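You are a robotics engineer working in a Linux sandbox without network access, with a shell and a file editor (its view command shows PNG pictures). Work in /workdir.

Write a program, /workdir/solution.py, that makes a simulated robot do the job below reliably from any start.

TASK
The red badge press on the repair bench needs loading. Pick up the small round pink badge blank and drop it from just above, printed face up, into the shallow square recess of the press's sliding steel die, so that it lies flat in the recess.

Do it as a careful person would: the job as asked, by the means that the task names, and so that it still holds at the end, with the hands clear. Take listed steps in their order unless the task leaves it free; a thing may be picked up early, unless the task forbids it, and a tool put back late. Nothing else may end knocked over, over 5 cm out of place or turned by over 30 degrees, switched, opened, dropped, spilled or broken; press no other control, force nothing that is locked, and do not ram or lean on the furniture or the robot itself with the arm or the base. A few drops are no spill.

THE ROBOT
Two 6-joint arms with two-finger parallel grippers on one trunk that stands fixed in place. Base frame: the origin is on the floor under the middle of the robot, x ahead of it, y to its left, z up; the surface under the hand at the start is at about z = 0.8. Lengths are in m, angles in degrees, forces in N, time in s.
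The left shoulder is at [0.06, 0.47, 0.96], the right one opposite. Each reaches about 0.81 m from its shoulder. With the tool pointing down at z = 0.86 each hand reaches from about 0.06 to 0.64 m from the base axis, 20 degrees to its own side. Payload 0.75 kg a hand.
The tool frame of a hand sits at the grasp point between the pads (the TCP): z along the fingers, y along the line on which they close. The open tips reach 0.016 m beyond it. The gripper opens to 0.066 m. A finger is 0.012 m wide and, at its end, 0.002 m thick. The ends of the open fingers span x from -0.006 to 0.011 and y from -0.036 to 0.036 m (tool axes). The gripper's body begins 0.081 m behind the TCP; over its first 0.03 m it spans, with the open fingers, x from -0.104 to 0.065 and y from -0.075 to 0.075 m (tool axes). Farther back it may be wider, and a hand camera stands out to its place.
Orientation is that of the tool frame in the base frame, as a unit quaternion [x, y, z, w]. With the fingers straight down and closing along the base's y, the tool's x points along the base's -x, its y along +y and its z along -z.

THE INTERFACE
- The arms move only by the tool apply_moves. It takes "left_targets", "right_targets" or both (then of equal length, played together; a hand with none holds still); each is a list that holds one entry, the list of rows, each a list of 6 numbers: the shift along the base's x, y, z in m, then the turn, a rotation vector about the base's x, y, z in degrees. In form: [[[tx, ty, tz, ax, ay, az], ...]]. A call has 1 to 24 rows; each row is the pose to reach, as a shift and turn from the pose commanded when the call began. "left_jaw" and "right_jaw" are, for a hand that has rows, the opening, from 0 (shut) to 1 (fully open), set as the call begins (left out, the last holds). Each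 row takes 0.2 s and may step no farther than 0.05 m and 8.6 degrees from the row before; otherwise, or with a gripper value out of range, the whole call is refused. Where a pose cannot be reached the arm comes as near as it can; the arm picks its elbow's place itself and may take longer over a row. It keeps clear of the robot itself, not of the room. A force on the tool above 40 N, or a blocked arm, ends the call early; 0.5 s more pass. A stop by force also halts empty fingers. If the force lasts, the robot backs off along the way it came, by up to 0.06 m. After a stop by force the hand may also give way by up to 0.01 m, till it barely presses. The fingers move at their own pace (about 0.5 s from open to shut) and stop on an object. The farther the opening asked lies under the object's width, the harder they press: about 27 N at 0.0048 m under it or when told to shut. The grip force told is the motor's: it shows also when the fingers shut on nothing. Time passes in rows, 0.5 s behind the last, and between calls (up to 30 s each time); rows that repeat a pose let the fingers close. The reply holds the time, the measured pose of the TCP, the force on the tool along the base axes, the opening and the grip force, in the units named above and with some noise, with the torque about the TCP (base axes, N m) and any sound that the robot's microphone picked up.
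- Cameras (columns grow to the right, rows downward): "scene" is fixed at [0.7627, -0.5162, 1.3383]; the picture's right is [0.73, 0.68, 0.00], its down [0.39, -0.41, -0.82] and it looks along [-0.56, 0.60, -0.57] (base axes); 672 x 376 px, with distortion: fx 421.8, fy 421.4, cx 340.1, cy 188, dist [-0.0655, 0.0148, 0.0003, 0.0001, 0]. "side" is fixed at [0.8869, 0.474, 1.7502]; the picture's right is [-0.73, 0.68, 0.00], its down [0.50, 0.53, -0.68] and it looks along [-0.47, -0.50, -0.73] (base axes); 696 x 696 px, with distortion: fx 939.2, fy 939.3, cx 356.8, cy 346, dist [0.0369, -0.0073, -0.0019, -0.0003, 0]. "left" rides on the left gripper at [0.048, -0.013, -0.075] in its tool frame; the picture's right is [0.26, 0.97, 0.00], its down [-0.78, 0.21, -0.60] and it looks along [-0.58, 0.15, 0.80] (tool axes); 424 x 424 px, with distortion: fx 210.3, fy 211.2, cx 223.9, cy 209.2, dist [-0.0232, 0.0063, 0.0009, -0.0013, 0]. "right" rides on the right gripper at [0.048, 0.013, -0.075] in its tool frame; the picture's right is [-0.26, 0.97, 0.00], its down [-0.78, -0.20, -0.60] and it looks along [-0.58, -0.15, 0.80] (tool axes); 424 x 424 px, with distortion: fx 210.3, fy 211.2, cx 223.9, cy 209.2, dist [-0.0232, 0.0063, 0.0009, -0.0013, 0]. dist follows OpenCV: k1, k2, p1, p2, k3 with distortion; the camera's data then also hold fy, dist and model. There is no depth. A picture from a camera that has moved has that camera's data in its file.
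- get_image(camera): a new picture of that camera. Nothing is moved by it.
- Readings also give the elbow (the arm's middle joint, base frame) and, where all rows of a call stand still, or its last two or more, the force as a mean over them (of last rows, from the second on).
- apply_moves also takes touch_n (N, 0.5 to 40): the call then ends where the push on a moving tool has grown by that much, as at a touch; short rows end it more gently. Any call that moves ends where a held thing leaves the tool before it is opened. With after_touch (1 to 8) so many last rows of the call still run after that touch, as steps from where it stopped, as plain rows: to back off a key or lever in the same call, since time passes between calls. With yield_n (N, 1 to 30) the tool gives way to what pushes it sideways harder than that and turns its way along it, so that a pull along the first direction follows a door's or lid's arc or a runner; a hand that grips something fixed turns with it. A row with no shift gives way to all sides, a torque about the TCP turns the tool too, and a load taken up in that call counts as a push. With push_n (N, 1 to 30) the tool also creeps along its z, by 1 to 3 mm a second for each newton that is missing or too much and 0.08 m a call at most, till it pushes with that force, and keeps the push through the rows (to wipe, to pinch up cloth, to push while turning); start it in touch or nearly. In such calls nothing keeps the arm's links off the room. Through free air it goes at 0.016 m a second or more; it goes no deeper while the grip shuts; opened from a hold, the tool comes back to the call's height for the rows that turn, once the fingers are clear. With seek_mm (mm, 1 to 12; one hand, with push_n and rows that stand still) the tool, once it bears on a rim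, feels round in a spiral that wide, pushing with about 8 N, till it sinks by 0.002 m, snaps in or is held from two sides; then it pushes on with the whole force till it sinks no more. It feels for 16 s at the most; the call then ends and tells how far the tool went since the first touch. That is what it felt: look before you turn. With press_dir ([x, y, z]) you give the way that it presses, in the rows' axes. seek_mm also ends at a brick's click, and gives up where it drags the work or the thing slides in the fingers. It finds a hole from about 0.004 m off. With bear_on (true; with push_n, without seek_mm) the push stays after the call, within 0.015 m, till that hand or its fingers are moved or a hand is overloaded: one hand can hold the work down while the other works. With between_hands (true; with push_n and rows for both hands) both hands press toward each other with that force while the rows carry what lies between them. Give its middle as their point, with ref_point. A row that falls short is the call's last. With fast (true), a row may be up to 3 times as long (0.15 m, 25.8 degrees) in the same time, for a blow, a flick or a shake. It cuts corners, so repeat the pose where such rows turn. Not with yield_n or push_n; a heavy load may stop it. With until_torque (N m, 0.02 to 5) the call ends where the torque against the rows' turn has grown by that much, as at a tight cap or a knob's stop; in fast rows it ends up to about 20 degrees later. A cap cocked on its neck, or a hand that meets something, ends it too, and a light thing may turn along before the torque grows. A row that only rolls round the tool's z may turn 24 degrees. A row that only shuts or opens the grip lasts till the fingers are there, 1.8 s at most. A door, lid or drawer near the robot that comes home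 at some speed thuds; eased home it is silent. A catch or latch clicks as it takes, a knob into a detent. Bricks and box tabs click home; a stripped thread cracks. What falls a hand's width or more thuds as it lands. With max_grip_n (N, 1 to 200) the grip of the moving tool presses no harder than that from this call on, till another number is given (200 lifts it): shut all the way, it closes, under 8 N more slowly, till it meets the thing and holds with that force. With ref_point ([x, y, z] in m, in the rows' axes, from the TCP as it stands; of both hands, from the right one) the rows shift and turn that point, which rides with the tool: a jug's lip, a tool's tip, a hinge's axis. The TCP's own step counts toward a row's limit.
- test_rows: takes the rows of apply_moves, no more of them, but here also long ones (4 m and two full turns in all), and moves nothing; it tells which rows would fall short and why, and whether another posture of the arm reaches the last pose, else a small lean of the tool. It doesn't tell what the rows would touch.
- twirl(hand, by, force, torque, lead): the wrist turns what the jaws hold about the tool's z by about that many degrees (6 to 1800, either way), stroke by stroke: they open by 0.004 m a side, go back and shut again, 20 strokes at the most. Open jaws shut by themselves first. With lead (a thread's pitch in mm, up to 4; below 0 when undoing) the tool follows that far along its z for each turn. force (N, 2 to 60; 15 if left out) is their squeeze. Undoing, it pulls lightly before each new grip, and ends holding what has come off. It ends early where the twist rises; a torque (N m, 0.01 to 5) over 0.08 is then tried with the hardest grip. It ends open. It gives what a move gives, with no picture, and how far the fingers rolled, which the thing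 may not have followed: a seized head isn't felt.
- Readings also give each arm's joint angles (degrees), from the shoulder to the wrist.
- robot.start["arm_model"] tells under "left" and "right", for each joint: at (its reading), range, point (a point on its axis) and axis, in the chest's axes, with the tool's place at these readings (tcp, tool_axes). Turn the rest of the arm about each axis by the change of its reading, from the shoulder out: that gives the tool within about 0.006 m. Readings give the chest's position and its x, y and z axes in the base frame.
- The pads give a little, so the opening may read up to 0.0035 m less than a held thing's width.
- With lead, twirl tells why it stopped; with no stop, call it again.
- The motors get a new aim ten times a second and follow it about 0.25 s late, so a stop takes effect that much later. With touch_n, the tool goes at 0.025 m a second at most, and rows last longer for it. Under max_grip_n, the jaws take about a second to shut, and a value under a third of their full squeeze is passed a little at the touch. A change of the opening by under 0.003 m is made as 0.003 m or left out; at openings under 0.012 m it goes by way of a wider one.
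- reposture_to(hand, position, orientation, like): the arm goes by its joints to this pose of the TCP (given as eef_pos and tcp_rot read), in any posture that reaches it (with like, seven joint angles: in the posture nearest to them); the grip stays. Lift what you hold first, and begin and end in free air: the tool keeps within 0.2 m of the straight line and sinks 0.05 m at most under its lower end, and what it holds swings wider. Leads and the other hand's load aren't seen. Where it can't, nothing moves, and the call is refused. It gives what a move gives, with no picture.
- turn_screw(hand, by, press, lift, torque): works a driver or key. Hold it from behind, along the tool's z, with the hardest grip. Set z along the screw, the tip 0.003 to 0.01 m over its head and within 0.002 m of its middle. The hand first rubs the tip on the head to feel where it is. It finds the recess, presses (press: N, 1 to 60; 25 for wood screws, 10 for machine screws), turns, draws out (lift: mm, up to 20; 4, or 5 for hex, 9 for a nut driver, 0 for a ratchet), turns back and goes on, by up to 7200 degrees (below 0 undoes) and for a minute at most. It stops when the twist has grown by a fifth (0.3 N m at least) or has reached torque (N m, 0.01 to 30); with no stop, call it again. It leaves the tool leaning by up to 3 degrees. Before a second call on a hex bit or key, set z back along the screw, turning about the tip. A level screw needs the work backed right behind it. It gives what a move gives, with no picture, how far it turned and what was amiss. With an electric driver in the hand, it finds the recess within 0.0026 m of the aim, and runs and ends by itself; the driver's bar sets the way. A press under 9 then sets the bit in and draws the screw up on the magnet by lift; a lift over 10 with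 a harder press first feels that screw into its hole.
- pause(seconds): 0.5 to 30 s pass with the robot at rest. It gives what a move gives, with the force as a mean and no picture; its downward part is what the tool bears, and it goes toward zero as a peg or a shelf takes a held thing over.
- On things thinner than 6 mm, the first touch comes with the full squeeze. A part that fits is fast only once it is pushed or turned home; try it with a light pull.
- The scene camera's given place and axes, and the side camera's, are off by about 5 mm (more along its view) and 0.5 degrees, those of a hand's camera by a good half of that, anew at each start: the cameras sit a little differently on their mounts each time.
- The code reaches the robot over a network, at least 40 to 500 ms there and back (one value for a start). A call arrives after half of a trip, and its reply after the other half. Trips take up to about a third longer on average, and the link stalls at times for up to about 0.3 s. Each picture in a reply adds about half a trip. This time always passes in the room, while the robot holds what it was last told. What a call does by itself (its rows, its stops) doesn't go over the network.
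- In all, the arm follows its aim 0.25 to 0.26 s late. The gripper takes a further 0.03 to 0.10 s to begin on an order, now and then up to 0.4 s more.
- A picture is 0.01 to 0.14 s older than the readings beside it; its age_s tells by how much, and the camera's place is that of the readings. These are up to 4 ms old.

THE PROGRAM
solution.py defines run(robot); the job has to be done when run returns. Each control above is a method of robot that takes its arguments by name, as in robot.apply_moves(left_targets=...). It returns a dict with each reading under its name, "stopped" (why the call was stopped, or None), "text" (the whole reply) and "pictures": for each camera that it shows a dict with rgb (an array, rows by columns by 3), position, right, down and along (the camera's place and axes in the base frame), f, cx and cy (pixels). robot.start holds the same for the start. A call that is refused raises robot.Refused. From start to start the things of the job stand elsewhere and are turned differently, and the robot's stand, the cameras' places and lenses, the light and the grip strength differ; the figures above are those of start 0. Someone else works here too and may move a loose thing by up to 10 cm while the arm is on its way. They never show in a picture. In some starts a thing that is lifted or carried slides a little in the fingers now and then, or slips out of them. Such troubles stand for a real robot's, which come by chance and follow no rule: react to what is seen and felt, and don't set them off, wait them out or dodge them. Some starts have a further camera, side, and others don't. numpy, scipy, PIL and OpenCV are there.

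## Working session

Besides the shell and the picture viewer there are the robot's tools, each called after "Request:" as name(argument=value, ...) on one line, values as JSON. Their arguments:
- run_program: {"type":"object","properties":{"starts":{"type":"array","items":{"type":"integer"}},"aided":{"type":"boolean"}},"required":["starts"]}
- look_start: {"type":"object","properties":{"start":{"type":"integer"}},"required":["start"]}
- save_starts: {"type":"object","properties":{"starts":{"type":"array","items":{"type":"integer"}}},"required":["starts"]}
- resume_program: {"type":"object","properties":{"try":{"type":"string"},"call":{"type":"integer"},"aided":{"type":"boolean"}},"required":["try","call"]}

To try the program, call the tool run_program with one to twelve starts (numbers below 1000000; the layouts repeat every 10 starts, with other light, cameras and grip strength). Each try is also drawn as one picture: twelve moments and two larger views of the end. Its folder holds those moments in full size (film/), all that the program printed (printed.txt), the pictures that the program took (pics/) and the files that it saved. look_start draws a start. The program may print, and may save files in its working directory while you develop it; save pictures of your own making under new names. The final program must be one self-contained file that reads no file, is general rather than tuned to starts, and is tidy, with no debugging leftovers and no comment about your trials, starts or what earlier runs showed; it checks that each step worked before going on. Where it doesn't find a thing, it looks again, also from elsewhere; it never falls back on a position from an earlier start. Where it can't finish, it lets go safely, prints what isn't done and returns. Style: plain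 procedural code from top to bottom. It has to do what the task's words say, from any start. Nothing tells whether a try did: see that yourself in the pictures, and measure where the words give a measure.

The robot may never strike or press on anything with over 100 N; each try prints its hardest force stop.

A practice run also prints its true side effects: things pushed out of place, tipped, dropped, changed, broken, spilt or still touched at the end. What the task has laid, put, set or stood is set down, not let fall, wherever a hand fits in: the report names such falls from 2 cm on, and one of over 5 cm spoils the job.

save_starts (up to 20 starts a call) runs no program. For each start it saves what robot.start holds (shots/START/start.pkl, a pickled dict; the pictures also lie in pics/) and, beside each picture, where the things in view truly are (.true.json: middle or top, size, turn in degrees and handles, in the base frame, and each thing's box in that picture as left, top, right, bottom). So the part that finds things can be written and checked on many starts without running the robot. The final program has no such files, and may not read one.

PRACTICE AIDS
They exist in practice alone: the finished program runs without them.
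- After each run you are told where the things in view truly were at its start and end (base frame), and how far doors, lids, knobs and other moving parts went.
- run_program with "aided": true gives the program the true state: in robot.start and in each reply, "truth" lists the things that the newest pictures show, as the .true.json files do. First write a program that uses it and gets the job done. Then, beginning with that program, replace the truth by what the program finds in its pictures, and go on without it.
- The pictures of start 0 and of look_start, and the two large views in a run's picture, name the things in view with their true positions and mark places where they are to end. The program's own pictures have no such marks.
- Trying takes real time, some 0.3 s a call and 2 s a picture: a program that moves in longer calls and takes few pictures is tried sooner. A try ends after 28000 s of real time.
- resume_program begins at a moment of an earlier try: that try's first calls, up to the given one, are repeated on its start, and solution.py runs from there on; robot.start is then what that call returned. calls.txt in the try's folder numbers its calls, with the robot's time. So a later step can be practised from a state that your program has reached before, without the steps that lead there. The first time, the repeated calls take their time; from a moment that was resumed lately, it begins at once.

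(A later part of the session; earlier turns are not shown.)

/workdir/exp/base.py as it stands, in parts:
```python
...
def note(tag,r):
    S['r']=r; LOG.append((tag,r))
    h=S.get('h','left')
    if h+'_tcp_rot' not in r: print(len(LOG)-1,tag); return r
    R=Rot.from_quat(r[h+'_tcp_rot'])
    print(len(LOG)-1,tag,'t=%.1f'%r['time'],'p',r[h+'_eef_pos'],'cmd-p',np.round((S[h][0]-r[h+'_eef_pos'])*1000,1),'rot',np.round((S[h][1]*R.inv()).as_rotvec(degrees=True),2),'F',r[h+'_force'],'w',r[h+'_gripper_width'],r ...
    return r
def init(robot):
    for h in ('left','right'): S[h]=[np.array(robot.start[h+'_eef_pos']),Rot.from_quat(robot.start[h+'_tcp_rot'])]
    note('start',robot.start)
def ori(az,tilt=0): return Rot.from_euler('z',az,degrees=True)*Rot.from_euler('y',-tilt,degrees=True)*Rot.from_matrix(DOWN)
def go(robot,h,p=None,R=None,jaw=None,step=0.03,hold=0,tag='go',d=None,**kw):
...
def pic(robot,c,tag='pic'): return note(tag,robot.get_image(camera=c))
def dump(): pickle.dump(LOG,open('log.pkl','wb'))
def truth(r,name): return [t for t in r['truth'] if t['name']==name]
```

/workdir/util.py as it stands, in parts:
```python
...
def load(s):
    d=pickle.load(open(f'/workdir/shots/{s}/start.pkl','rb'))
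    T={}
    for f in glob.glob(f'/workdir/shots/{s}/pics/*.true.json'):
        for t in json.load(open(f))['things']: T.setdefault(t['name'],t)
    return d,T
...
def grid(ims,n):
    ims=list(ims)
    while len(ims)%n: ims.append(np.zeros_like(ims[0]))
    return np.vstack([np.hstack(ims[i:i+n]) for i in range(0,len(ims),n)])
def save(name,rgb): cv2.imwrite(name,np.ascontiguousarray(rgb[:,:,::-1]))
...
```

View /workdir/m_a.png

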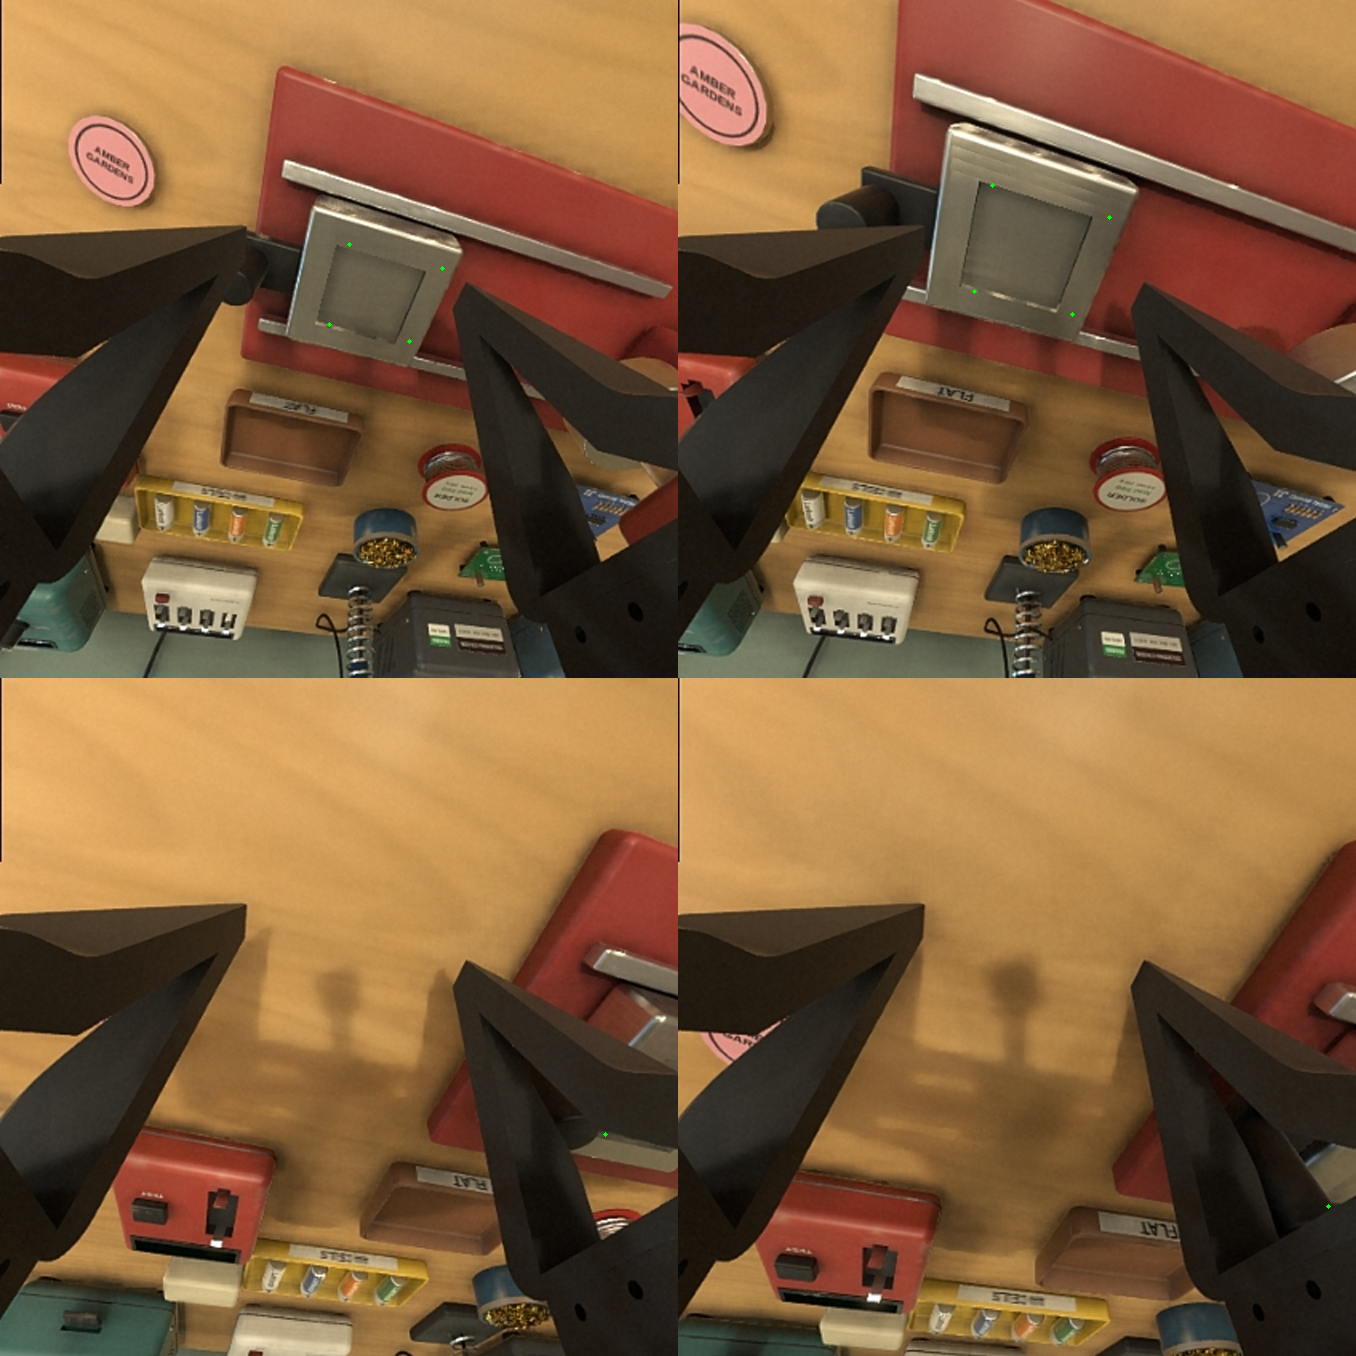

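```bash
cd /workdir; cat >> util.py <<'E'
from scipy.spatial.transform import Rotation as Rot
JJ=[0,1,3,4,5,6]
def fk(m,q):
    R=np.eye(3); t=np.zeros(3); ax=[]; pt=[]
    for k,j in enumerate(JJ):
        a=np.array(m['axis'][j]); a=a/np.linalg.norm(a); p=np.array(m['point'][j])
        ax.append(R@a); pt.append(R@p+t)
        Q=Rot.from_rotvec(a*np.radians(q[k]-m['at'][j])).as_matrix()
        t=R@(p-Q@p)+t; R=R@Q
    P=R@np.array(m['tcp'])+t
    T=Rot.from_matrix(R@np.array(m['tool_axes']).T)
    J=np.array([np.r_[np.cross(a,P-p),a] for a,p in zip(ax,pt)]).T*np.pi/180
    return P+[0,0,0.96],T,J
def ik(m,P,R,q=None):
    q=np.array([m['at'][j] for j in JJ]) if q is None else np.array(q,float)
    for i in range(50):
        p,T,J=fk(m,q); e=np.r_[P-p,(R*T.inv()).as_rotvec()]
        d=np.linalg.solve(J,e); q=q+d*min(1,15/max(1e-9,abs(d).max()))
        if abs(d).max()<1e-6: break
    return q
E
cat > an1.py <<'E'
from util import *
import re,sys
L=pickle.load(open('runs/003_start7/log.pkl','rb'))
m=L[0][1]['arm_model']['left']
np.set_printoptions(precision=2,suppress=True,linewidth=200,formatter={'float':lambda x:'%6.2f'%x})
lines=[l for l in open('runs/003_start7/printed.txt') if re.match(r'\d+ ',l)]
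prev=None
for l,(tag,r) in zip(lines,L):
    if 'left_eef_pos' not in r or l.startswith('1 ') : continue
    d=np.array([float(x) for x in re.search(r'cmd-p \[(.*?)\]',l).group(1).split()])/1000
    P=np.array(r['left_eef_pos']);R=Rot.from_quat(r['left_tcp_rot'])
    q=ik(m,P,R); qc=ik(m,P+d,Rot.from_matrix(np.diag([-1.,1,-1])))
    qr=np.array(r['left_joint angles'])[JJ]
    print(l.split('t=')[0].ljust(12),'c-q',qc-q,'dq',q-(q if prev is None else prev),'q-read',q-qr); prev=q
E
python3 an1.py
```

```text
0 start      c-q [  0.03  -0.44   0.50  -0.05  -0.71   0.02] dq [  0.00   0.00   0.00   0.00   0.00   0.00] q-read [ -0.03   0.06  -0.05  -0.02   0.06   0.04]
2 go         c-q [  0.27  -0.70   0.07   0.24  -0.02   0.54] dq [ 11.85  -8.55   9.79  -0.28  -1.24  11.57] q-read [ -0.07   0.01  -0.05  -0.00   0.02  -0.09]
3 go         c-q [  0.02   1.16  -0.17   0.30  -0.31   0.01] dq [ -0.22  16.80  15.97  -0.05 -34.11   0.03] q-read [  0.01   0.01   0.02  -0.06   0.11  -0.06]
4 go         c-q [ -0.11   1.21  -2.20  -0.00   1.15   0.00] dq [-15.51  19.53 -21.26   0.29   2.26 -15.62] q-read [  0.01  -0.06   0.16   0.03  -0.13   0.02]
6 go         c-q [ -0.05   0.90  -0.90  -0.03   0.49   0.08] dq [ -3.53   1.91   0.13   0.03  -2.36  -3.55] q-read [  0.07   0.04  -0.11  -0.04   0.21   0.08]
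8 step0 1    c-q [ -0.02   0.91  -1.33   0.06   0.83   0.07] dq [ -0.11   0.13   0.20  -0.09  -0.25  -0.08] q-read [  0.06  -0.03  -0.01  -0.13  -0.05   0.10]
9 step0 1    c-q [  0.00   0.85  -1.46  -0.11   0.85   0.16] dq [ -0.10   0.19  -0.10   0.17   0.08  -0.17] q-read [ -0.04   0.06  -0.11   0.04   0.03   0.03]
10 step0 1   c-q [ -0.06   0.96  -1.65  -0.11   0.93   0.10] dq [ -0.02   0.03  -0.04   0.00   0.02  -0.02] q-read [  0.04  -0.01  -0.05   0.04   0.05   0.02]
11 step0 1   c-q [ -0.09   0.91  -1.91  -0.09   1.07   0.06] dq [ -0.05   0.18   0.03  -0.01  -0.05  -0.05] q-read [ -0.01   0.07  -0.02   0.03   0.00  -0.03]
12 step0 1   c-q [ -0.11   0.94  -2.00  -0.09   1.13   0.04] dq [ -0.06   0.11  -0.14   0.00   0.03  -0.06] q-read [  0.04  -0.02   0.04   0.03  -0.06   0.02]
13 step0 1   c-q [  0.02   1.00  -2.01  -0.09   1.09   0.17] dq [ -0.21   0.08  -0.21   0.00   0.14  -0.21] q-read [  0.02  -0.04   0.02   0.03  -0.13   0.00]
14 step0 -1  c-q [  0.13   0.74  -1.63  -0.18   0.88   0.31] dq [ -0.03   0.13  -0.15   0.08   0.11  -0.06] q-read [ -0.01  -0.02  -0.03   0.11  -0.01  -0.06]
15 step0 -1  c-q [  0.22   0.59  -1.37  -0.18   0.77   0.40] dq [ -0.01   0.01  -0.02  -0.00   0.01  -0.01] q-read [ -0.02  -0.00  -0.05   0.11  -0.00  -0.07]
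16 step0 -1  c-q [  0.29   0.44  -1.12  -0.18   0.67   0.47] dq [  0.01   0.01  -0.02  -0.00   0.01   0.01] q-read [ -0.01   0.01   0.03   0.11   0.01  -0.06]
17 step0 -1  c-q [  0.32   0.31  -0.94  -0.18   0.62   0.51] dq [  0.04  -0.00   0.04   0.00  -0.04   0.04] q-read [ -0.06   0.01  -0.03   0.11  -0.04  -0.12]
18 step0 -1  c-q [  0.31   0.12  -0.82  -0.07   0.44   0.45] dq [  0.09   0.05   0.11  -0.11   0.08   0.14] q-read [  0.03   0.06  -0.02   0.00   0.04   0.02]
19 step0 -1  c-q [  0.34   0.01  -0.66  -0.07   0.40   0.48] dq [  0.05  -0.01   0.07   0.00  -0.05   0.05] q-read [ -0.02   0.04  -0.06   0.00  -0.01  -0.03]
20 step1 1   c-q [  0.27  -0.11  -0.52  -0.15   0.30   0.44] dq [ -0.02   0.00   0.06   0.08   0.02  -0.05] q-read [ -0.04   0.04   0.00   0.08   0.02  -0.08]
21 step1 1   c-q [  0.15  -0.24  -0.56  -0.14   0.30   0.33] dq [  0.02   0.01   0.24  -0.01  -0.09   0.03] q-read [ -0.01   0.05  -0.05   0.07   0.13  -0.05]
22 step1 1   c-q [  0.03  -0.28  -0.73  -0.05   0.45   0.16] dq [  0.04  -0.07   0.37  -0.09  -0.23   0.07] q-read [  0.02  -0.02   0.02  -0.02   0.00   0.02]
23 step1 1   c-q [ -0.07  -0.38  -0.64  -0.05   0.45   0.07] dq [ -0.00  -0.03   0.11   0.00  -0.08  -0.00] q-read [  0.02  -0.05   0.03  -0.02  -0.08   0.02]
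24 step1 1   c-q [ -0.16  -0.48  -0.66  -0.04   0.40  -0.03] dq [  0.00  -0.01   0.22  -0.01  -0.04   0.01] q-read [  0.02  -0.06   0.04  -0.03  -0.02   0.03]
25 step1 1   c-q [ -0.08  -0.60  -0.90  -0.19   0.43   0.11] dq [ -0.17   0.00   0.44   0.15  -0.11  -0.24] q-read [ -0.05  -0.06  -0.02   0.12  -0.03  -0.11]
26 step1 -1  c-q [  0.02  -0.45  -1.17  -0.18   0.55   0.21] dq [ -0.01  -0.03   0.07  -0.00  -0.04  -0.01] q-read [ -0.06   0.01   0.05   0.12  -0.07  -0.12]
27 step1 -1  c-q [  0.11  -0.33  -1.36  -0.18   0.62   0.31] dq [  0.00  -0.01  -0.01  -0.00   0.02   0.00] q-read [ -0.06   0.00   0.04   0.02  -0.05  -0.12]
28 step1 -1  c-q [  0.22  -0.21  -1.52  -0.18   0.66   0.41] dq [ -0.01  -0.00  -0.04  -0.00   0.04  -0.01] q-read [ -0.07   0.00   0.01   0.02  -0.01  -0.13]
29 step1 -1  c-q [  0.27  -0.06  -1.73  -0.10   0.81   0.42] dq [  0.04  -0.03   0.01  -0.08  -0.07   0.08] q-read [ -0.03  -0.03   0.02  -0.06  -0.08  -0.05]
30 step1 -1  c-q [  0.37   0.05  -1.87  -0.20   0.92   0.57] dq [ -0.02   0.01  -0.06   0.09  -0.03  -0.06] q-read [ -0.04  -0.02   0.06   0.03  -0.10  -0.11]
31 step1 -1  c-q [  0.32   0.21  -2.01  -0.12   0.98   0.49] dq [  0.14  -0.04  -0.06  -0.08   0.01   0.17] q-read [ -0.00  -0.06   0.10  -0.05  -0.09  -0.03]
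32 step2 1   c-q [  0.32   0.11  -1.79  -0.13   1.03   0.49] dq [  0.01   0.03  -0.30   0.01   0.11   0.00] q-read [  0.00  -0.03   0.00  -0.04  -0.08  -0.03]
33 step2 1   c-q [  0.20   0.02  -1.85  -0.13   1.17   0.36] dq [  0.12   0.01  -0.02   0.00   0.01   0.12] q-read [  0.03  -0.02   0.08  -0.04  -0.07  -0.01]
34 step2 1   c-q [  0.21  -0.06  -1.86  -0.21   1.18   0.41] dq [ -0.02   0.00  -0.07   0.08   0.15  -0.05] q-read [  0.01  -0.02   0.01   0.05  -0.02  -0.06]
35 step2 1   c-q [  0.23  -0.10  -1.77  -0.20   0.97   0.42] dq [ -0.02  -0.04  -0.17  -0.01   0.37  -0.01] q-read [ -0.00  -0.06   0.04   0.03  -0.05  -0.07]
36 step2 1   c-q [  0.22  -0.16  -1.81  -0.20   1.07   0.41] dq [  0.01  -0.01  -0.04   0.00   0.05   0.01] q-read [  0.01  -0.07   0.00   0.03  -0.10  -0.06]
37 step2 1   c-q [  0.21  -0.26  -1.82  -0.19   1.01   0.40] dq [  0.01   0.02  -0.08  -0.01   0.22   0.02] q-read [  0.02  -0.05   0.03   0.02  -0.08  -0.04]
38 step2 -1  c-q [  0.20  -0.21  -1.63  -0.19   0.77   0.40] dq [  0.00   0.03  -0.11  -0.00   0.08   0.00] q-read [ -0.08  -0.02   0.02   0.02  -0.00  -0.04]
39 step2 -1  c-q [  0.16  -0.10  -1.56  -0.11   0.68   0.32] dq [  0.04  -0.03   0.01  -0.08  -0.07   0.08] q-read [ -0.04  -0.05   0.03  -0.06  -0.07  -0.06]
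40 step2 -1  c-q [  0.19   0.02  -1.52  -0.20   0.60   0.39] dq [ -0.03  -0.05   0.04   0.09  -0.07  -0.07] q-read [ -0.07  -0.10   0.08   0.03  -0.14  -0.13]
41 step2 -1  c-q [  0.15   0.09  -1.40  -0.12   0.50   0.32] dq [  0.04   0.01  -0.04  -0.08  -0.05   0.07] q-read [ -0.03  -0.09   0.13  -0.05  -0.09  -0.06]
42 step2 -1  c-q [  0.16   0.07  -1.17  -0.13   0.44   0.33] dq [ -0.00   0.09  -0.15   0.01  -0.10  -0.01] q-read [ -0.04  -0.00  -0.02  -0.04   0.01  -0.07]
43 step2 -1  c-q [  0.13   0.20  -1.18  -0.05   0.41   0.26] dq [  0.03  -0.05   0.09  -0.08  -0.12   0.07] q-read [ -0.00  -0.06   0.07  -0.12  -0.01  -0.00]
44 pause     c-q [  0.12   0.17  -1.12  -0.05   0.38   0.25] dq [  0.01   0.04  -0.06   0.00   0.03   0.01] q-read [  0.01  -0.02   0.01  -0.12   0.01   0.01]
45 go        c-q [  0.47  -1.03  -0.75  -0.13   0.49   0.53] dq [  8.82  -6.73  10.53   0.09  -3.09   8.89] q-read [  0.03  -0.05   0.04  -0.03   0.02  -0.01]
46 go        c-q [  0.10   1.09  -2.57  -0.00   1.48   0.22] dq [  8.13  14.60 -26.40  -0.13  10.51   8.08] q-read [  0.06  -0.05   0.14   0.04  -0.07  -0.02]
47 go        c-q [ -0.34   1.26  -2.88   0.07   1.53  -0.35] dq [ -5.17   9.74 -13.90  -0.07   4.25  -5.03] q-read [ -0.01  -0.01  -0.06  -0.03   0.08   0.04]
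49 go        c-q [ -0.20   1.26  -1.86   0.07   1.08  -0.10] dq [ -0.14   1.76   1.52   0.00  -3.86  -0.26] q-read [  0.05  -0.05   0.06  -0.03   0.02  -0.01]
51 go        c-q [ -0.17   2.34  -1.46   0.07  -0.40  -0.31] dq [ -0.03   1.99   1.66  -0.00  -3.65   0.20] q-read [  0.02  -0.15   0.23  -0.03  -0.23   0.09]
```

```bash
cd /workdir; cat > an1.py <<'E'
from util import *
import re,sys
import matplotlib; matplotlib.use('Agg'); import matplotlib.pyplot as plt
L=pickle.load(open('runs/003_start7/log.pkl','rb'))
m=L[0][1]['arm_model']['left']
lines=[l for l in open('runs/003_start7/printed.txt') if re.match(r'\d+ ',l)]
E=[];Tq=[];Q=[]
for l,(tag,r) in zip(lines,L):
    if 'left_eef_pos' not in r or l.startswith('1 ') or l.startswith('51 '): continue
    d=np.array([float(x) for x in re.search(r'cmd-p \[(.*?)\]',l).group(1).split()])/1000
    P=np.array(r['left_eef_pos']);R=Rot.from_quat(r['left_tcp_rot'])
    q=ik(m,P,R); qc=ik(m,P+d,Rot.from_matrix(np.diag([-1.,1,-1])))
    J=fk(m,q)[2]*180/np.pi
    E.append(qc-q); Tq.append(-J.T@np.r_[r['left_force'],r['left_moment']]); Q.append(q)
E=np.array(E);Tq=np.array(Tq);Q=np.array(Q)
f,a=plt.subplots(2,6,figsize=(16,6))
for j in range(6):
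    a[0,j].plot(E[:,j],Tq[:,j],'.'); a[0,j].set_title('tau vs c-q j%d'%j)
    a[1,j].plot((Q+E)[4:-4,j],Q[4:-4,j],'.-'); a[1,j].set_title('q vs c')
plt.tight_layout(); plt.savefig('m_a.png',dpi=85)
E
python3 an1.py
```

```text
Traceback (most recent call last):
  File "/workdir/an1.py", line 3, in <module>
    import matplotlib; matplotlib.use('Agg'); import matplotlib.pyplot as plt
    ^^^^^^^^^^^^^^^^^
ModuleNotFoundError: No module named 'matplotlib'
```

View /workdir/m_a.png

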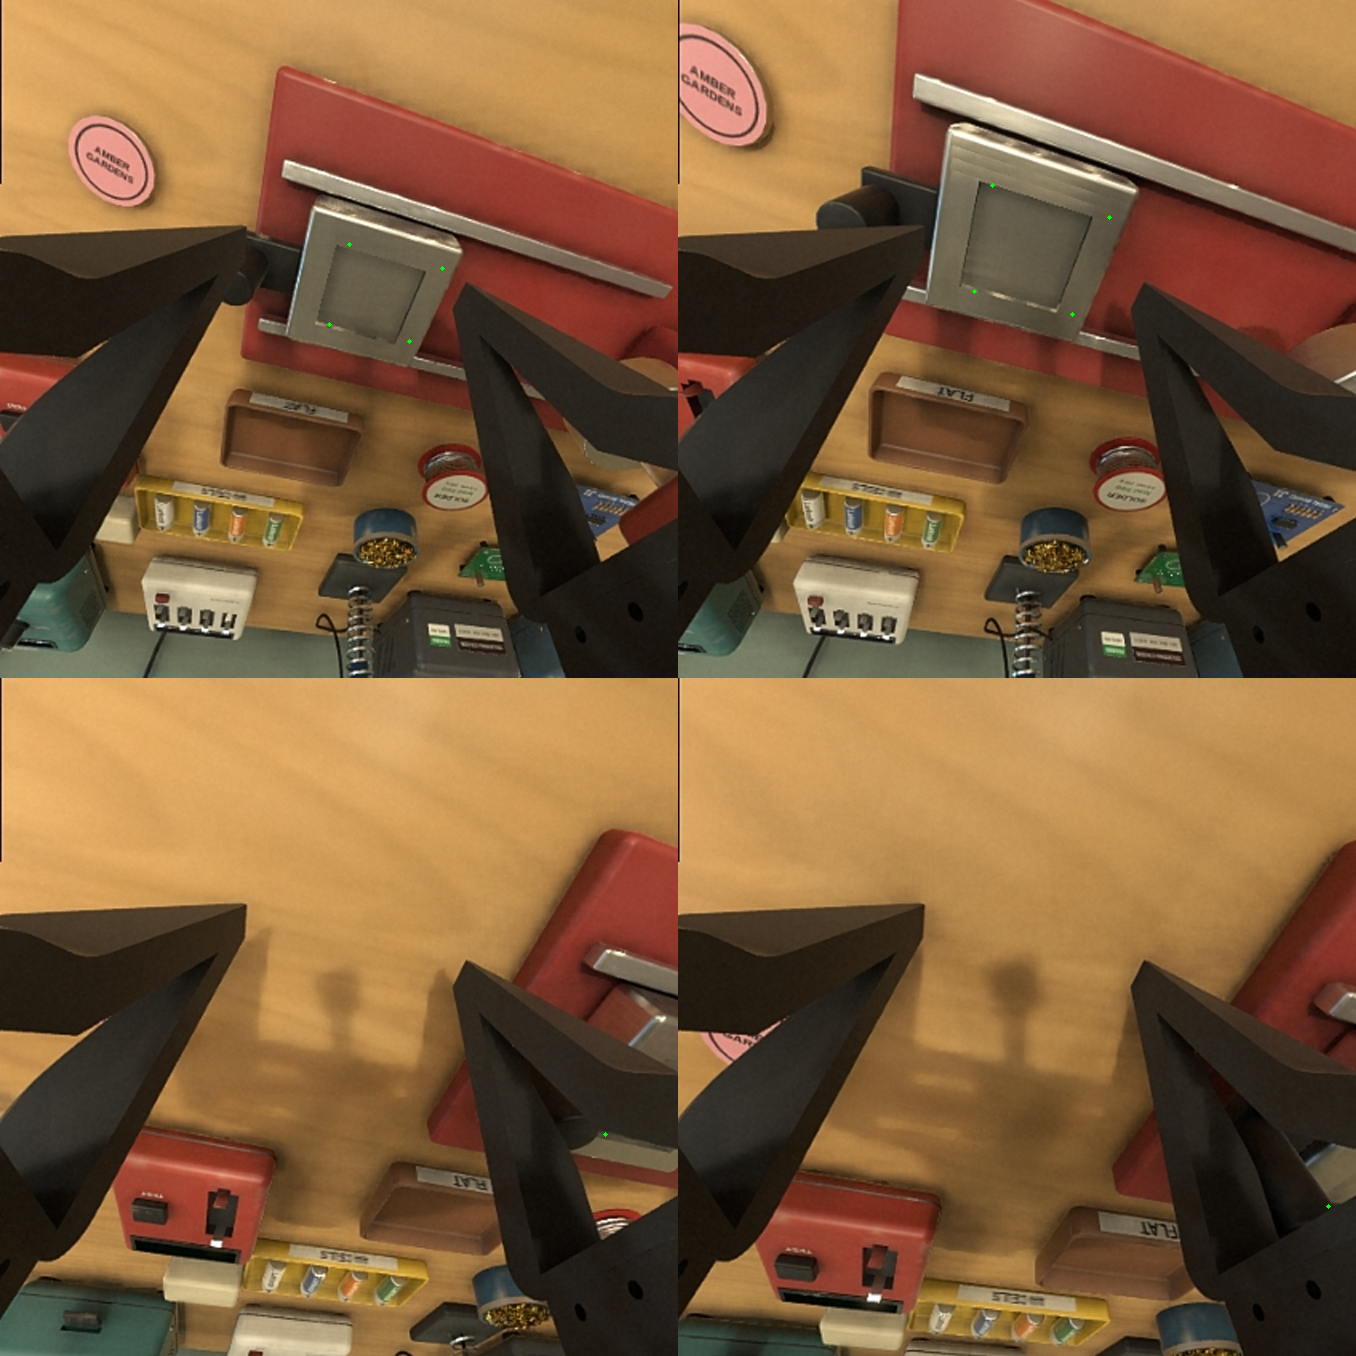

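```bash
cd /workdir; cat >> util.py <<'E'
def plot(series,title='',w=230,h=230,line=False):
    im=np.full((h,w,3),255,np.uint8)
    if not isinstance(series,list): series=[series]
    X=np.concatenate([s[0] for s in series]);Y=np.concatenate([s[1] for s in series])
    x0,x1,y0,y1=X.min(),X.max()+1e-9,Y.min(),Y.max()+1e-9
    f=lambda x,y:(int(10+(x-x0)/(x1-x0)*(w-20)),int(h-22-(y-y0)/(y1-y0)*(h-44)))
    if x0<0<x1: cv2.line(im,f(0,y0),f(0,y1),(200,200,200))
    if y0<0<y1: cv2.line(im,f(x0,0),f(x1,0),(200,200,200))
    for s,c in zip(series,[(0,0,255),(255,0,0),(0,160,0),(0,0,0),(200,0,200),(0,180,180)]*4):
        P=[f(*p) for p in zip(*s)]
        for i,p in enumerate(P):
            cv2.circle(im,p,2,c,-1)
            if line and i: cv2.line(im,P[i-1],p,c)
    cv2.putText(im,'%s y %.2f..%.2f'%(title,y0,y1),(2,12),0,0.38,(0,0,0)); cv2.putText(im,'x %.2f..%.2f'%(x0,x1),(2,h-5),0,0.38,(0,0,0)); im[-1]=im[:,-1]=0
    return im
E
sed -i '/matplotlib/d; /^f,a=plt/,$d' an1.py; cat >> an1.py <<'E'
save('m_a.png',grid([plot((E[:,j],Tq[:,j]),'tau j%d'%j) for j in range(6)]+[plot(((Q+E)[4:-4,j],Q[4:-4,j]),'q',line=True) for j in range(6)],6))
E
python3 an1.py
```

```text
(no output)
```

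View /workdir/m_a.png

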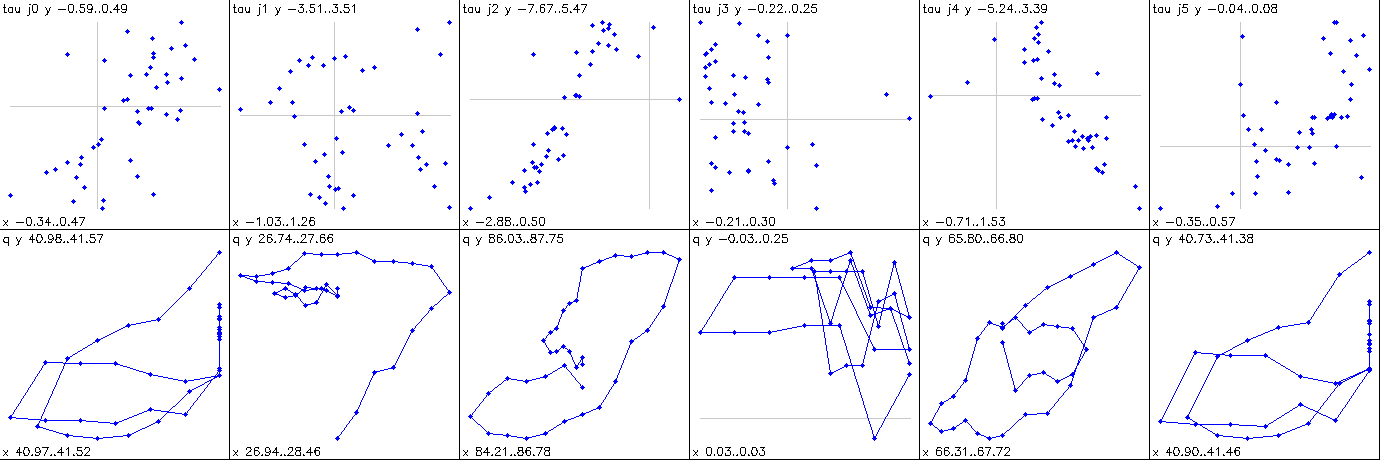

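```bash
cd /workdir; python3 -c "
from util import *
L=pickle.load(open('runs/003_start7/log.pkl','rb'))
p=L[7][1]['pictures']['left']
im=cv2.resize(p['rgb'][30:250,80:330],None,fx=5,fy=5,interpolation=cv2.INTER_CUBIC)
save('m_a.png',im)
"
```

```text
(no output)
```

View /workdir/m_a.png

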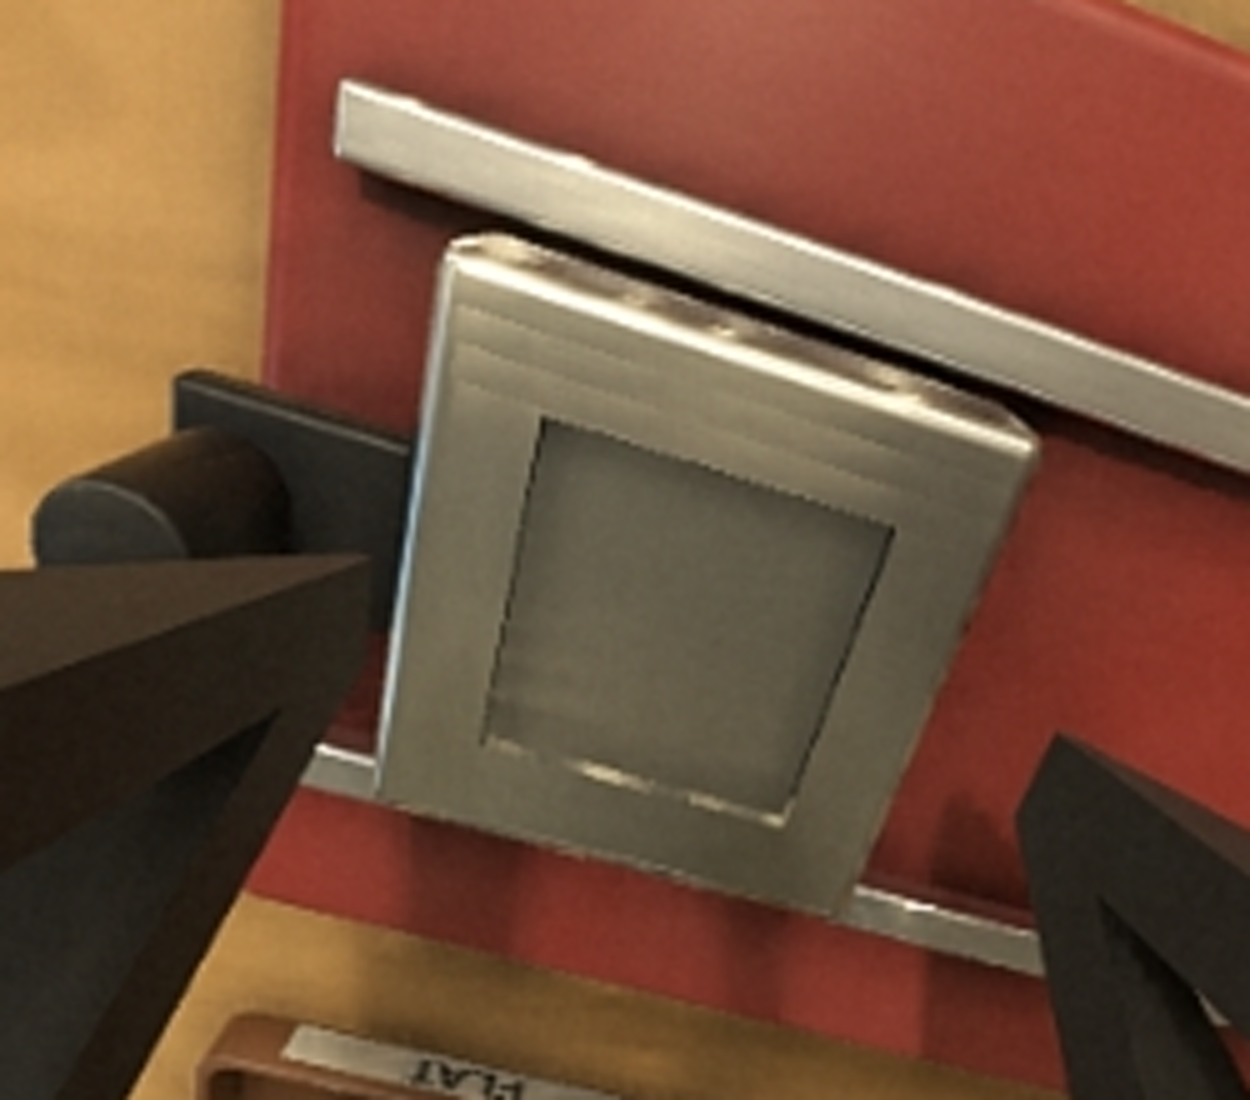

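```bash
cd /workdir; sed -n '/^JJ=/,/^    return q$/p' util.py >> exp/base.py; cat >> exp/base.py <<'E'
def jrows(robot,h,dqs,tag,d=None):
    m=robot.start['arm_model'][h]; p0,R0=S[h]
    p=p0 if d is None else p0+d
    q=ik(m,p,R0); rows=[]
    for dq in dqs:
        P,T,_=fk(m,q+dq); rows.append(list(np.r_[P-p0,(T*R0.inv()).as_rotvec(degrees=True)]))
    r=robot.apply_moves(**{h+'_targets':[rows]}); S[h]=[P,T]
    return note(tag,r)
E
cat > exp/e2.py <<'E'
def run(robot):
  try:
    init(robot)
    c=np.array(truth(robot.start,'badge press die cup')[0]['top'])
    go(robot,'right',[0.32,-0.3,0.93],ori(0))
    for j in (1,0.6,0.3,0.0,1):
        go(robot,'right',jaw=j,hold=3,tag='jawR'); pic(robot,'right','fingerR')
    p=S['left'][0]
    go(robot,'left',[0.2,p[1],p[2]],ori(0))
    go(robot,'left',[0.24,c[1]-0.06,0.92])
    go(robot,'left',[0.33,c[1]-0.16,0.88])
    for j in (1,0.6,0.3,0.0,1):
        go(robot,'left',jaw=j,hold=3,tag='jawL'); pic(robot,'left','fingerL')
    go(robot,'left',[0.33,c[1]-0.1,0.91])
    for d,az,t in (([-0.06,-0.06,0.08],0,0),([-0.07,0,0.06],0,0),([-0.07,0,0.06],0,20),([0,-0.05,0.07],0,0),([0.03,-0.02,0.06],0,-5),([0,0,0.06],0,0),([0,0,0.035],0,0)):
        go(robot,'left',c+d,ori(az,t),jaw=0.6); pic(robot,'left','view')
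    B=np.array([0.8,-2.5,-1.5,0.8,1.2,0.8])
    for i in range(6):
        jrows(robot,'left',[B,B,B*0.5,B*0.25,B*0,B*0],'cycle'); pic(robot,'left','cyc')
    for i in range(3):
        go(robot,'left',hold=2,tag='still'); pic(robot,'left','still')
    B=np.array([0.5,-1.3,-1.0,0.6,0.8,0.6])
    for i in range(6):
        s=(-1)**i
        jrows(robot,'left',[s*B*a for a in (1,1,-.85,-.85,.7,.7,-.55,-.55,.4,.4,-.25,-.25,.1,0,0)],'degauss'); pic(robot,'left','deg')
    for i in range(3):
        go(robot,'left',hold=2,tag='still'); pic(robot,'left','still')
  finally: dump()
E
cat exp/base.py exp/e2.py > solution.py
```

```text
(no output)
```

Request:
run_program(starts=[0,4], aided=true)

```text
start 0: the program ran to its end; ended at 74 s after 75 calls; force stops 0; side effects: none; picture: runs/004_start0/film.png
truly, at the start (base frame, m): badge blank middle [0.47, -0.202, 0.802], turned 85.0 degrees; badge press die cup top [0.41, 0.11, 0.837], turned 0.0 degrees; badge press ram middle [0.41, 0.225, 0.9], slid to 0.0 (shut 0.0, open 0.029); badge press die middle [0.41, 0.105, 0.829], slid to 0.0 (shut 0.0, open 0.115); badge press lever middle [0.41, 0.189, 1.139], turned to -0.0 degrees (shut 0.0, open 55.0); badge press middle [0.41, 0.19, 0.895], turned 0.0 degrees; flat batteries tray middle [0.56, 0.095, 0.808], turned -90.0 degrees; battery tester bay spring middle [0.545, -0.046, 0.827], slid to -0.0 (shut 0.0, open 0.003); solder reel middle [0.56, 0.23, 0.813], turned -90.0 degrees; battery tester test button middle [0.57, -0.084, 0.829], slid to -0.0 (shut 0.0, open 0.002); battery tester middle [0.585, -0.065, 0.816], turned -90.0 degrees; brass tip cleaner middle [0.67, 0.21, 0.815], turned -90.0 degrees; battery middle [0.69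, 0.101, 0.811], turned -90.0 degrees; battery middle [0.69, 0.067, 0.811], turned -90.0 degrees; pedal board middle [0.58, 0.37, 0.81], turned -95.0 degrees; battery middle [0.69, 0.033, 0.811], turned -90.0 degrees
truly, at the end (base frame, m): badge blank middle [0.47, -0.202, 0.802], turned 85.0 degrees; badge press die cup top [0.41, 0.11, 0.837], turned 0.0 degrees; badge press die middle [0.41, 0.105, 0.829], slid to 0.0 (shut 0.0, open 0.115); badge press middle [0.41, 0.19, 0.895], turned 0.0 degrees; badge press ram middle [0.41, 0.225, 0.9], slid to 0.0 (shut 0.0, open 0.029); flat batteries tray middle [0.56, 0.095, 0.808], turned -90.0 degrees; solder reel middle [0.56, 0.23, 0.813], turned -90.0 degrees; battery tester bay spring middle [0.545, -0.046, 0.827], slid to -0.0 (shut 0.0, open 0.003); battery tester middle [0.585, -0.065, 0.816], turned -90.0 degrees; battery tester test button middle [0.57, -0.084, 0.829], slid to -0.0 (shut 0.0, open 0.002); badge press lever middle [0.41, 0.189, 1.139], turned to -0.0 degrees (shut 0.0, open 55.0); brass tip cleaner middle [0.67, 0.21, 0.815], turned -90.0 degrees; battery middle [0.69, 0.101, 0.811], turned -90.0 degrees; battery middle [0.69, 0.067, 0.811], turned -90.0 degrees; battery tray middle [0.69, 0.05, 0.807], turned -90.0 degrees; battery middle [0.69, 0.033, 0.811], turned -90.0 degrees
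truly, parts that move: badge press ram slides from 0 (shut) to 29 (open) mm: 0 at the start, 0 to 0 on the way, 0 at the end; badge press die slides from 0 (shut) to 115 (open) mm: 0 at the start, 0 to 0 on the way, 0 at the end; badge press lever turns from 0 (shut) to 55 (open) degrees: -0 at the start, -0 to -0 on the way, -0 at the end; battery tester bay spring slides from 0 (shut) to 3 (open) mm: -0 at the start, -0 to -0 on the way, -0 at the end; battery tester test button slides from 0 (shut) to 2 (open) mm: -0 at the start, -0 to -0 on the way, -0 at the end
[7.1, -7.4, 2.2] w 0.04 0.0 None []
39 view
40 cycle t=34.6 p [0.4088, 0.1099, 0.8772] cmd-p [ 1.2  0.1 -5.2] rot [ 0.57  0.34 -0.11] F [0.1, -0.4, 4.0] w 0.04 0.2 None []
41 cyc
42 cycle t=36.5 p [0.4075, 0.1094, 0.8788] cmd-p [ 2.5  0.6 -6.8] rot [ 0.69  0.57 -0.11] F [2.2, -3.7, 6.1] w 0.04 0.0 None []
43 cyc
44 cycle t=38.3 p [0.4079, 0.1089, 0.8773] cmd-p [ 2.1  1.1 -5.3] rot [ 0.57  0.34 -0.23] F [-3.0, 2.4, 3.1] w 0.04 0.1 None []
45 cyc
46 cycle t=40.2 p [0.4082, 0.1097, 0.8771] cmd-p [ 1.8  0.3 -5.1] rot [ 0.57  0.46 -0.11] F [1.1, -1.6, 4.4] w 0.04 0.2 None []
47 cyc
48 cycle t=42.0 p [0.4065, 0.1093, 0.876] cmd-p [ 3.5  0.7 -4. ] rot [ 0.57  0.23 -0.11] F [3.0, -4.1, 5.4] w 0.04 0.1 None []
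49 cyc
50 cycle t=44.0 p [0.4067, 0.1091, 0.8792] cmd-p [ 3.3  0.9 -7.2] rot [ 0.8   0.46 -0.23] F [1.3, -3.3, 6.3] w 0.04 0.0 None []
51 cyc
52 still t=45.3 p [0.4066, 0.1093, 0.8787] cmd-p [ 3.4  0.7 -6.7] rot [ 0.8   0.46 -0.23] F [1.2, -3.0, 4.9] w 0.04 0.1 None []
53 still
54 still t=46.5 p [0.4066, 0.1096, 0.8783] cmd-p [ 3.4  0.4 -6.3] rot [ 0.69  0.46 -0.23] F [0.6, -1.7, 4.6] w 0.04 0.0 None []
55 still
56 still t=47.8 p [0.4066, 0.1098, 0.878] cmd-p [ 3.4  0.2 -6. ] rot [ 0.69  0.46 -0.23] F [0.2, -1.0, 4.4] w 0.04 0.1 None []
57 still
58 degauss t=51.4 p [0.4088, 0.113, 0.8724] cmd-p [ 1.2 -3.  -0.4] rot [-0.23  0.    0.11] F [-9.5, 10.5, -1.6] w 0.04 0.0 None []
59 deg
60 degauss t=55.1 p [0.4076, 0.1132, 0.8676] cmd-p [ 2.4 -3.2  4.4] rot [-0.46 -0.46  0.  ] F [4.2, -5.1, -0.7] w 0.04 0.1 None []
61 deg
62 degauss t=58.7 p [0.4082, 0.1129, 0.8671] cmd-p [ 1.8 -2.9  4.9] rot [-0.46 -0.34  0.11] F [9.3, -9.1, 1.5] w 0.04 0.0 None []
63 deg
64 degauss t=62.4 p [0.4059, 0.1135, 0.8661] cmd-p [ 4.1 -3.5  5.9] rot [-0.57 -0.69 -0.11] F [-6.2, 6.2, -4.0] w 0.04 0.0 None []
65 deg
66 degauss t=66.0 p [0.4084, 0.1131, 0.8678] cmd-p [ 1.6 -3.1  4.2] rot [-0.46 -0.23  0.11] F [7.0, -6.2, 0.7] w 0.04 0.1 None []
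67 deg
68 degauss t=69.7 p [0.4077, 0.113, 0.868] cmd-p [ 2.3 -3.   4. ] rot [-0.46 -0.34  0.11] F [-6.1, 7.2, -3.6] w 0.04 0.1 None []
69 deg
70 still t=70.9 p [0.4078, 0.1129, 0.8683] cmd-p [ 2.2 -2.9  3.7] rot [-0.46 -0.34  0.11] F [-4.7, 5.2, -2.5] w 0.04 0.0 None []
71 still
72 still t=72.2 p [0.4079, 0.1128, 0.8685] cmd-p [ 2.1 -2.8  3.5] rot [-0.46 -0.34  0.11] F [-3.4, 4.3, -3.1] w 0.04 0.0 None []
73 still
74 still t=73.4 p [0.408, 0.1126, 0.8686] cmd-p [ 2.  -2.6  3.4] rot [-0.46 -0.34  0.11] F [-3.5, 4.5, -2.3] w 0.04 0.0 None []
75 still

start 4: the program ran to its end; ended at 74 s after 75 calls; force stops 0; side effects: none; picture: runs/004_start4/film.png
truly, at the start (base frame, m): badge blank middle [0.51, -0.015, 0.802], turned -116.0 degrees; badge press die cup top [0.46, 0.11, 0.837], turned 0.0 degrees; badge press lever middle [0.46, 0.189, 1.139], turned to -0.0 degrees (shut 0.0, open 55.0); badge press ram middle [0.46, 0.225, 0.9], slid to 0.0 (shut 0.0, open 0.029); badge press middle [0.46, 0.19, 0.895], turned 0.0 degrees; badge press die middle [0.46, 0.105, 0.829], slid to 0.0 (shut 0.0, open 0.115); battery tester bay spring middle [0.595, -0.046, 0.827], slid to -0.0 (shut 0.0, open 0.003); battery tester test button middle [0.62, -0.084, 0.829], slid to -0.0 (shut 0.0, open 0.002); solder reel middle [0.61, 0.23, 0.813], turned -90.0 degrees; battery tester middle [0.635, -0.065, 0.816], turned -90.0 degrees; flat batteries tray middle [0.61, 0.095, 0.808], turned -90.0 degrees; yellow patch cable middle [0.651, -0.26, 0.804]; pedal board middle [0.63, 0.37, 0.81], turned -95.0 degrees
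truly, at the end (base frame, m): badge blank middle [0.51, -0.015, 0.802], turned -116.0 degrees; badge press die cup top [0.46, 0.11, 0.837], turned 0.0 degrees; badge press die middle [0.46, 0.105, 0.829], slid to 0.0 (shut 0.0, open 0.115); badge press middle [0.46, 0.19, 0.895], turned 0.0 degrees; badge press ram middle [0.46, 0.225, 0.9], slid to 0.0 (shut 0.0, open 0.029); flat batteries tray middle [0.61, 0.095, 0.808], turned -90.0 degrees; solder reel middle [0.61, 0.23, 0.813], turned -90.0 degrees; battery tester bay spring middle [0.595, -0.046, 0.827], slid to -0.0 (shut 0.0, open 0.003); battery tester middle [0.635, -0.065, 0.816], turned -90.0 degrees; battery tester test button middle [0.62, -0.084, 0.829], slid to -0.0 (shut 0.0, open 0.002); badge press lever middle [0.46, 0.189, 1.139], turned to -0.0 degrees (shut 0.0, open 55.0); brass tip cleaner middle [0.72, 0.21, 0.815], turned -90.0 degrees; battery middle [0.74, 0.101, 0.811], turned -90.0 degrees; battery middle [0.74, 0.067, 0.811], turned -90.0 degrees; battery tray middle [0.74, 0.05, 0.807], turned -90.0 degrees; pedal board middle [0.63, 0.37, 0.81], turned -95.0 degrees
truly, parts that move: badge press lever turns from 0 (shut) to 55 (open) degrees: -0 at the start, -0 to -0 on the way, -0 at the end; badge press ram slides from 0 (shut) to 29 (open) mm: 0 at the start, 0 to 0 on the way, 0 at the end; badge press die slides from 0 (shut) to 115 (open) mm: 0 at the start, 0 to 0 on the way, 0 at the end; battery tester bay spring slides from 0 (shut) to 3 (open) mm: -0 at the start, -0 to -0 on the way, -0 at the end; battery tester test button slides from 0 (shut) to 2 (open) mm: -0 at the start, -0 to -0 on the way, -0 at the end
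1.4, 0.6] w 0.04 0.0 None []
39 view
40 cycle t=34.9 p [0.4573, 0.11, 0.8746] cmd-p [ 2.7  0.  -2.6] rot [ 0.23  0.23 -0.23] F [-3.6, 2.2, 4.3] w 0.04 0.0 None []
41 cyc
42 cycle t=36.8 p [0.4571, 0.1095, 0.8745] cmd-p [ 2.9  0.5 -2.5] rot [ 0.34  0.23 -0.23] F [2.6, -2.7, 5.4] w 0.04 0.2 None []
43 cyc
44 cycle t=38.6 p [0.4576, 0.1089, 0.8753] cmd-p [ 2.4  1.1 -3.3] rot [ 0.34  0.23 -0.23] F [2.3, -3.2, 6.0] w 0.04 0.2 None []
45 cyc
46 cycle t=40.5 p [0.4573, 0.1098, 0.8731] cmd-p [ 2.7  0.2 -1.1] rot [ 0.23  0.23 -0.23] F [-1.6, 0.5, 4.3] w 0.04 0.0 None []
47 cyc
48 cycle t=42.4 p [0.4576, 0.1098, 0.8746] cmd-p [ 2.4  0.2 -2.6] rot [ 0.34  0.23 -0.23] F [-0.4, -0.3, 4.9] w 0.04 0.0 None []
49 cyc
50 cycle t=44.2 p [0.4582, 0.1102, 0.8744] cmd-p [ 1.8 -0.2 -2.4] rot [ 0.46  0.34 -0.23] F [-5.5, 4.6, 3.2] w 0.04 0.0 None []
51 cyc
52 still t=45.5 p [0.4583, 0.1104, 0.8736] cmd-p [ 1.7 -0.4 -1.6] rot [ 0.46  0.23 -0.23] F [-6.1, 5.9, 0.9] w 0.04 0.1 None []
53 still
54 still t=46.8 p [0.4583, 0.1105, 0.8734] cmd-p [ 1.7 -0.5 -1.4] rot [ 0.46  0.23 -0.23] F [-6.2, 5.5, 1.4] w 0.04 0.1 None []
55 still
56 still t=48.0 p [0.4583, 0.1106, 0.8732] cmd-p [ 1.7 -0.6 -1.2] rot [ 0.46  0.23 -0.23] F [-6.4, 4.0, 1.8] w 0.04 0.0 None []
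57 still
58 degauss t=51.7 p [0.4581, 0.1128, 0.8663] cmd-p [ 1.9 -2.8  5.7] rot [-0.46 -0.46  0.11] F [-10.3, 9.3, -2.0] w 0.04 0.2 None []
59 deg
60 degauss t=55.4 p [0.4578, 0.1117, 0.8649] cmd-p [ 2.2 -1.7  7.1] rot [-0.23 -0.57 -0.11] F [-6.5, 6.7, -2.6] w 0.04 0.1 None []
61 deg
62 degauss t=59.0 p [0.4586, 0.1139, 0.8655] cmd-p [ 1.4 -3.9  6.5] rot [-0.57 -0.46 -0.11] F [-7.2, 7.0, -1.0] w 0.04 0.2 None []
63 deg
64 degauss t=62.7 p [0.4566, 0.1123, 0.8619] cmd-p [ 3.4 -2.3 10.1] rot [-0.57 -0.57 -0.11] F [0.4, 0.1, -1.6] w 0.04 0.0 None []
65 deg
66 degauss t=66.4 p [0.4565, 0.1127, 0.8642] cmd-p [ 3.5 -2.7  7.8] rot [-0.46 -0.69 -0.34] F [-8.2, 7.7, -2.7] w 0.04 0.0 None []
67 deg
68 degauss t=70.1 p [0.4571, 0.1125, 0.8621] cmd-p [ 2.9 -2.5  9.9] rot [-0.46 -0.69 -0.34] F [-10.3, 9.8, -4.3] w 0.04 0.1 None []
69 deg
70 still t=71.3 p [0.4573, 0.1124, 0.8624] cmd-p [ 2.7 -2.4  9.6] rot [-0.46 -0.69 -0.34] F [-8.9, 7.4, -3.3] w 0.04 0.0 None []
71 still
72 still t=72.6 p [0.4573, 0.1124, 0.8628] cmd-p [ 2.7 -2.4  9.2] rot [-0.46 -0.57 -0.34] F [-6.9, 6.7, -2.5] w 0.04 0.1 None []
73 still
74 still t=73.8 p [0.4575, 0.1123, 0.8631] cmd-p [ 2.5 -2.3  8.9] rot [-0.34 -0.57 -0.34] F [-6.5, 5.7, -2.8] w 0.04 0.1 None []
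75 still
```

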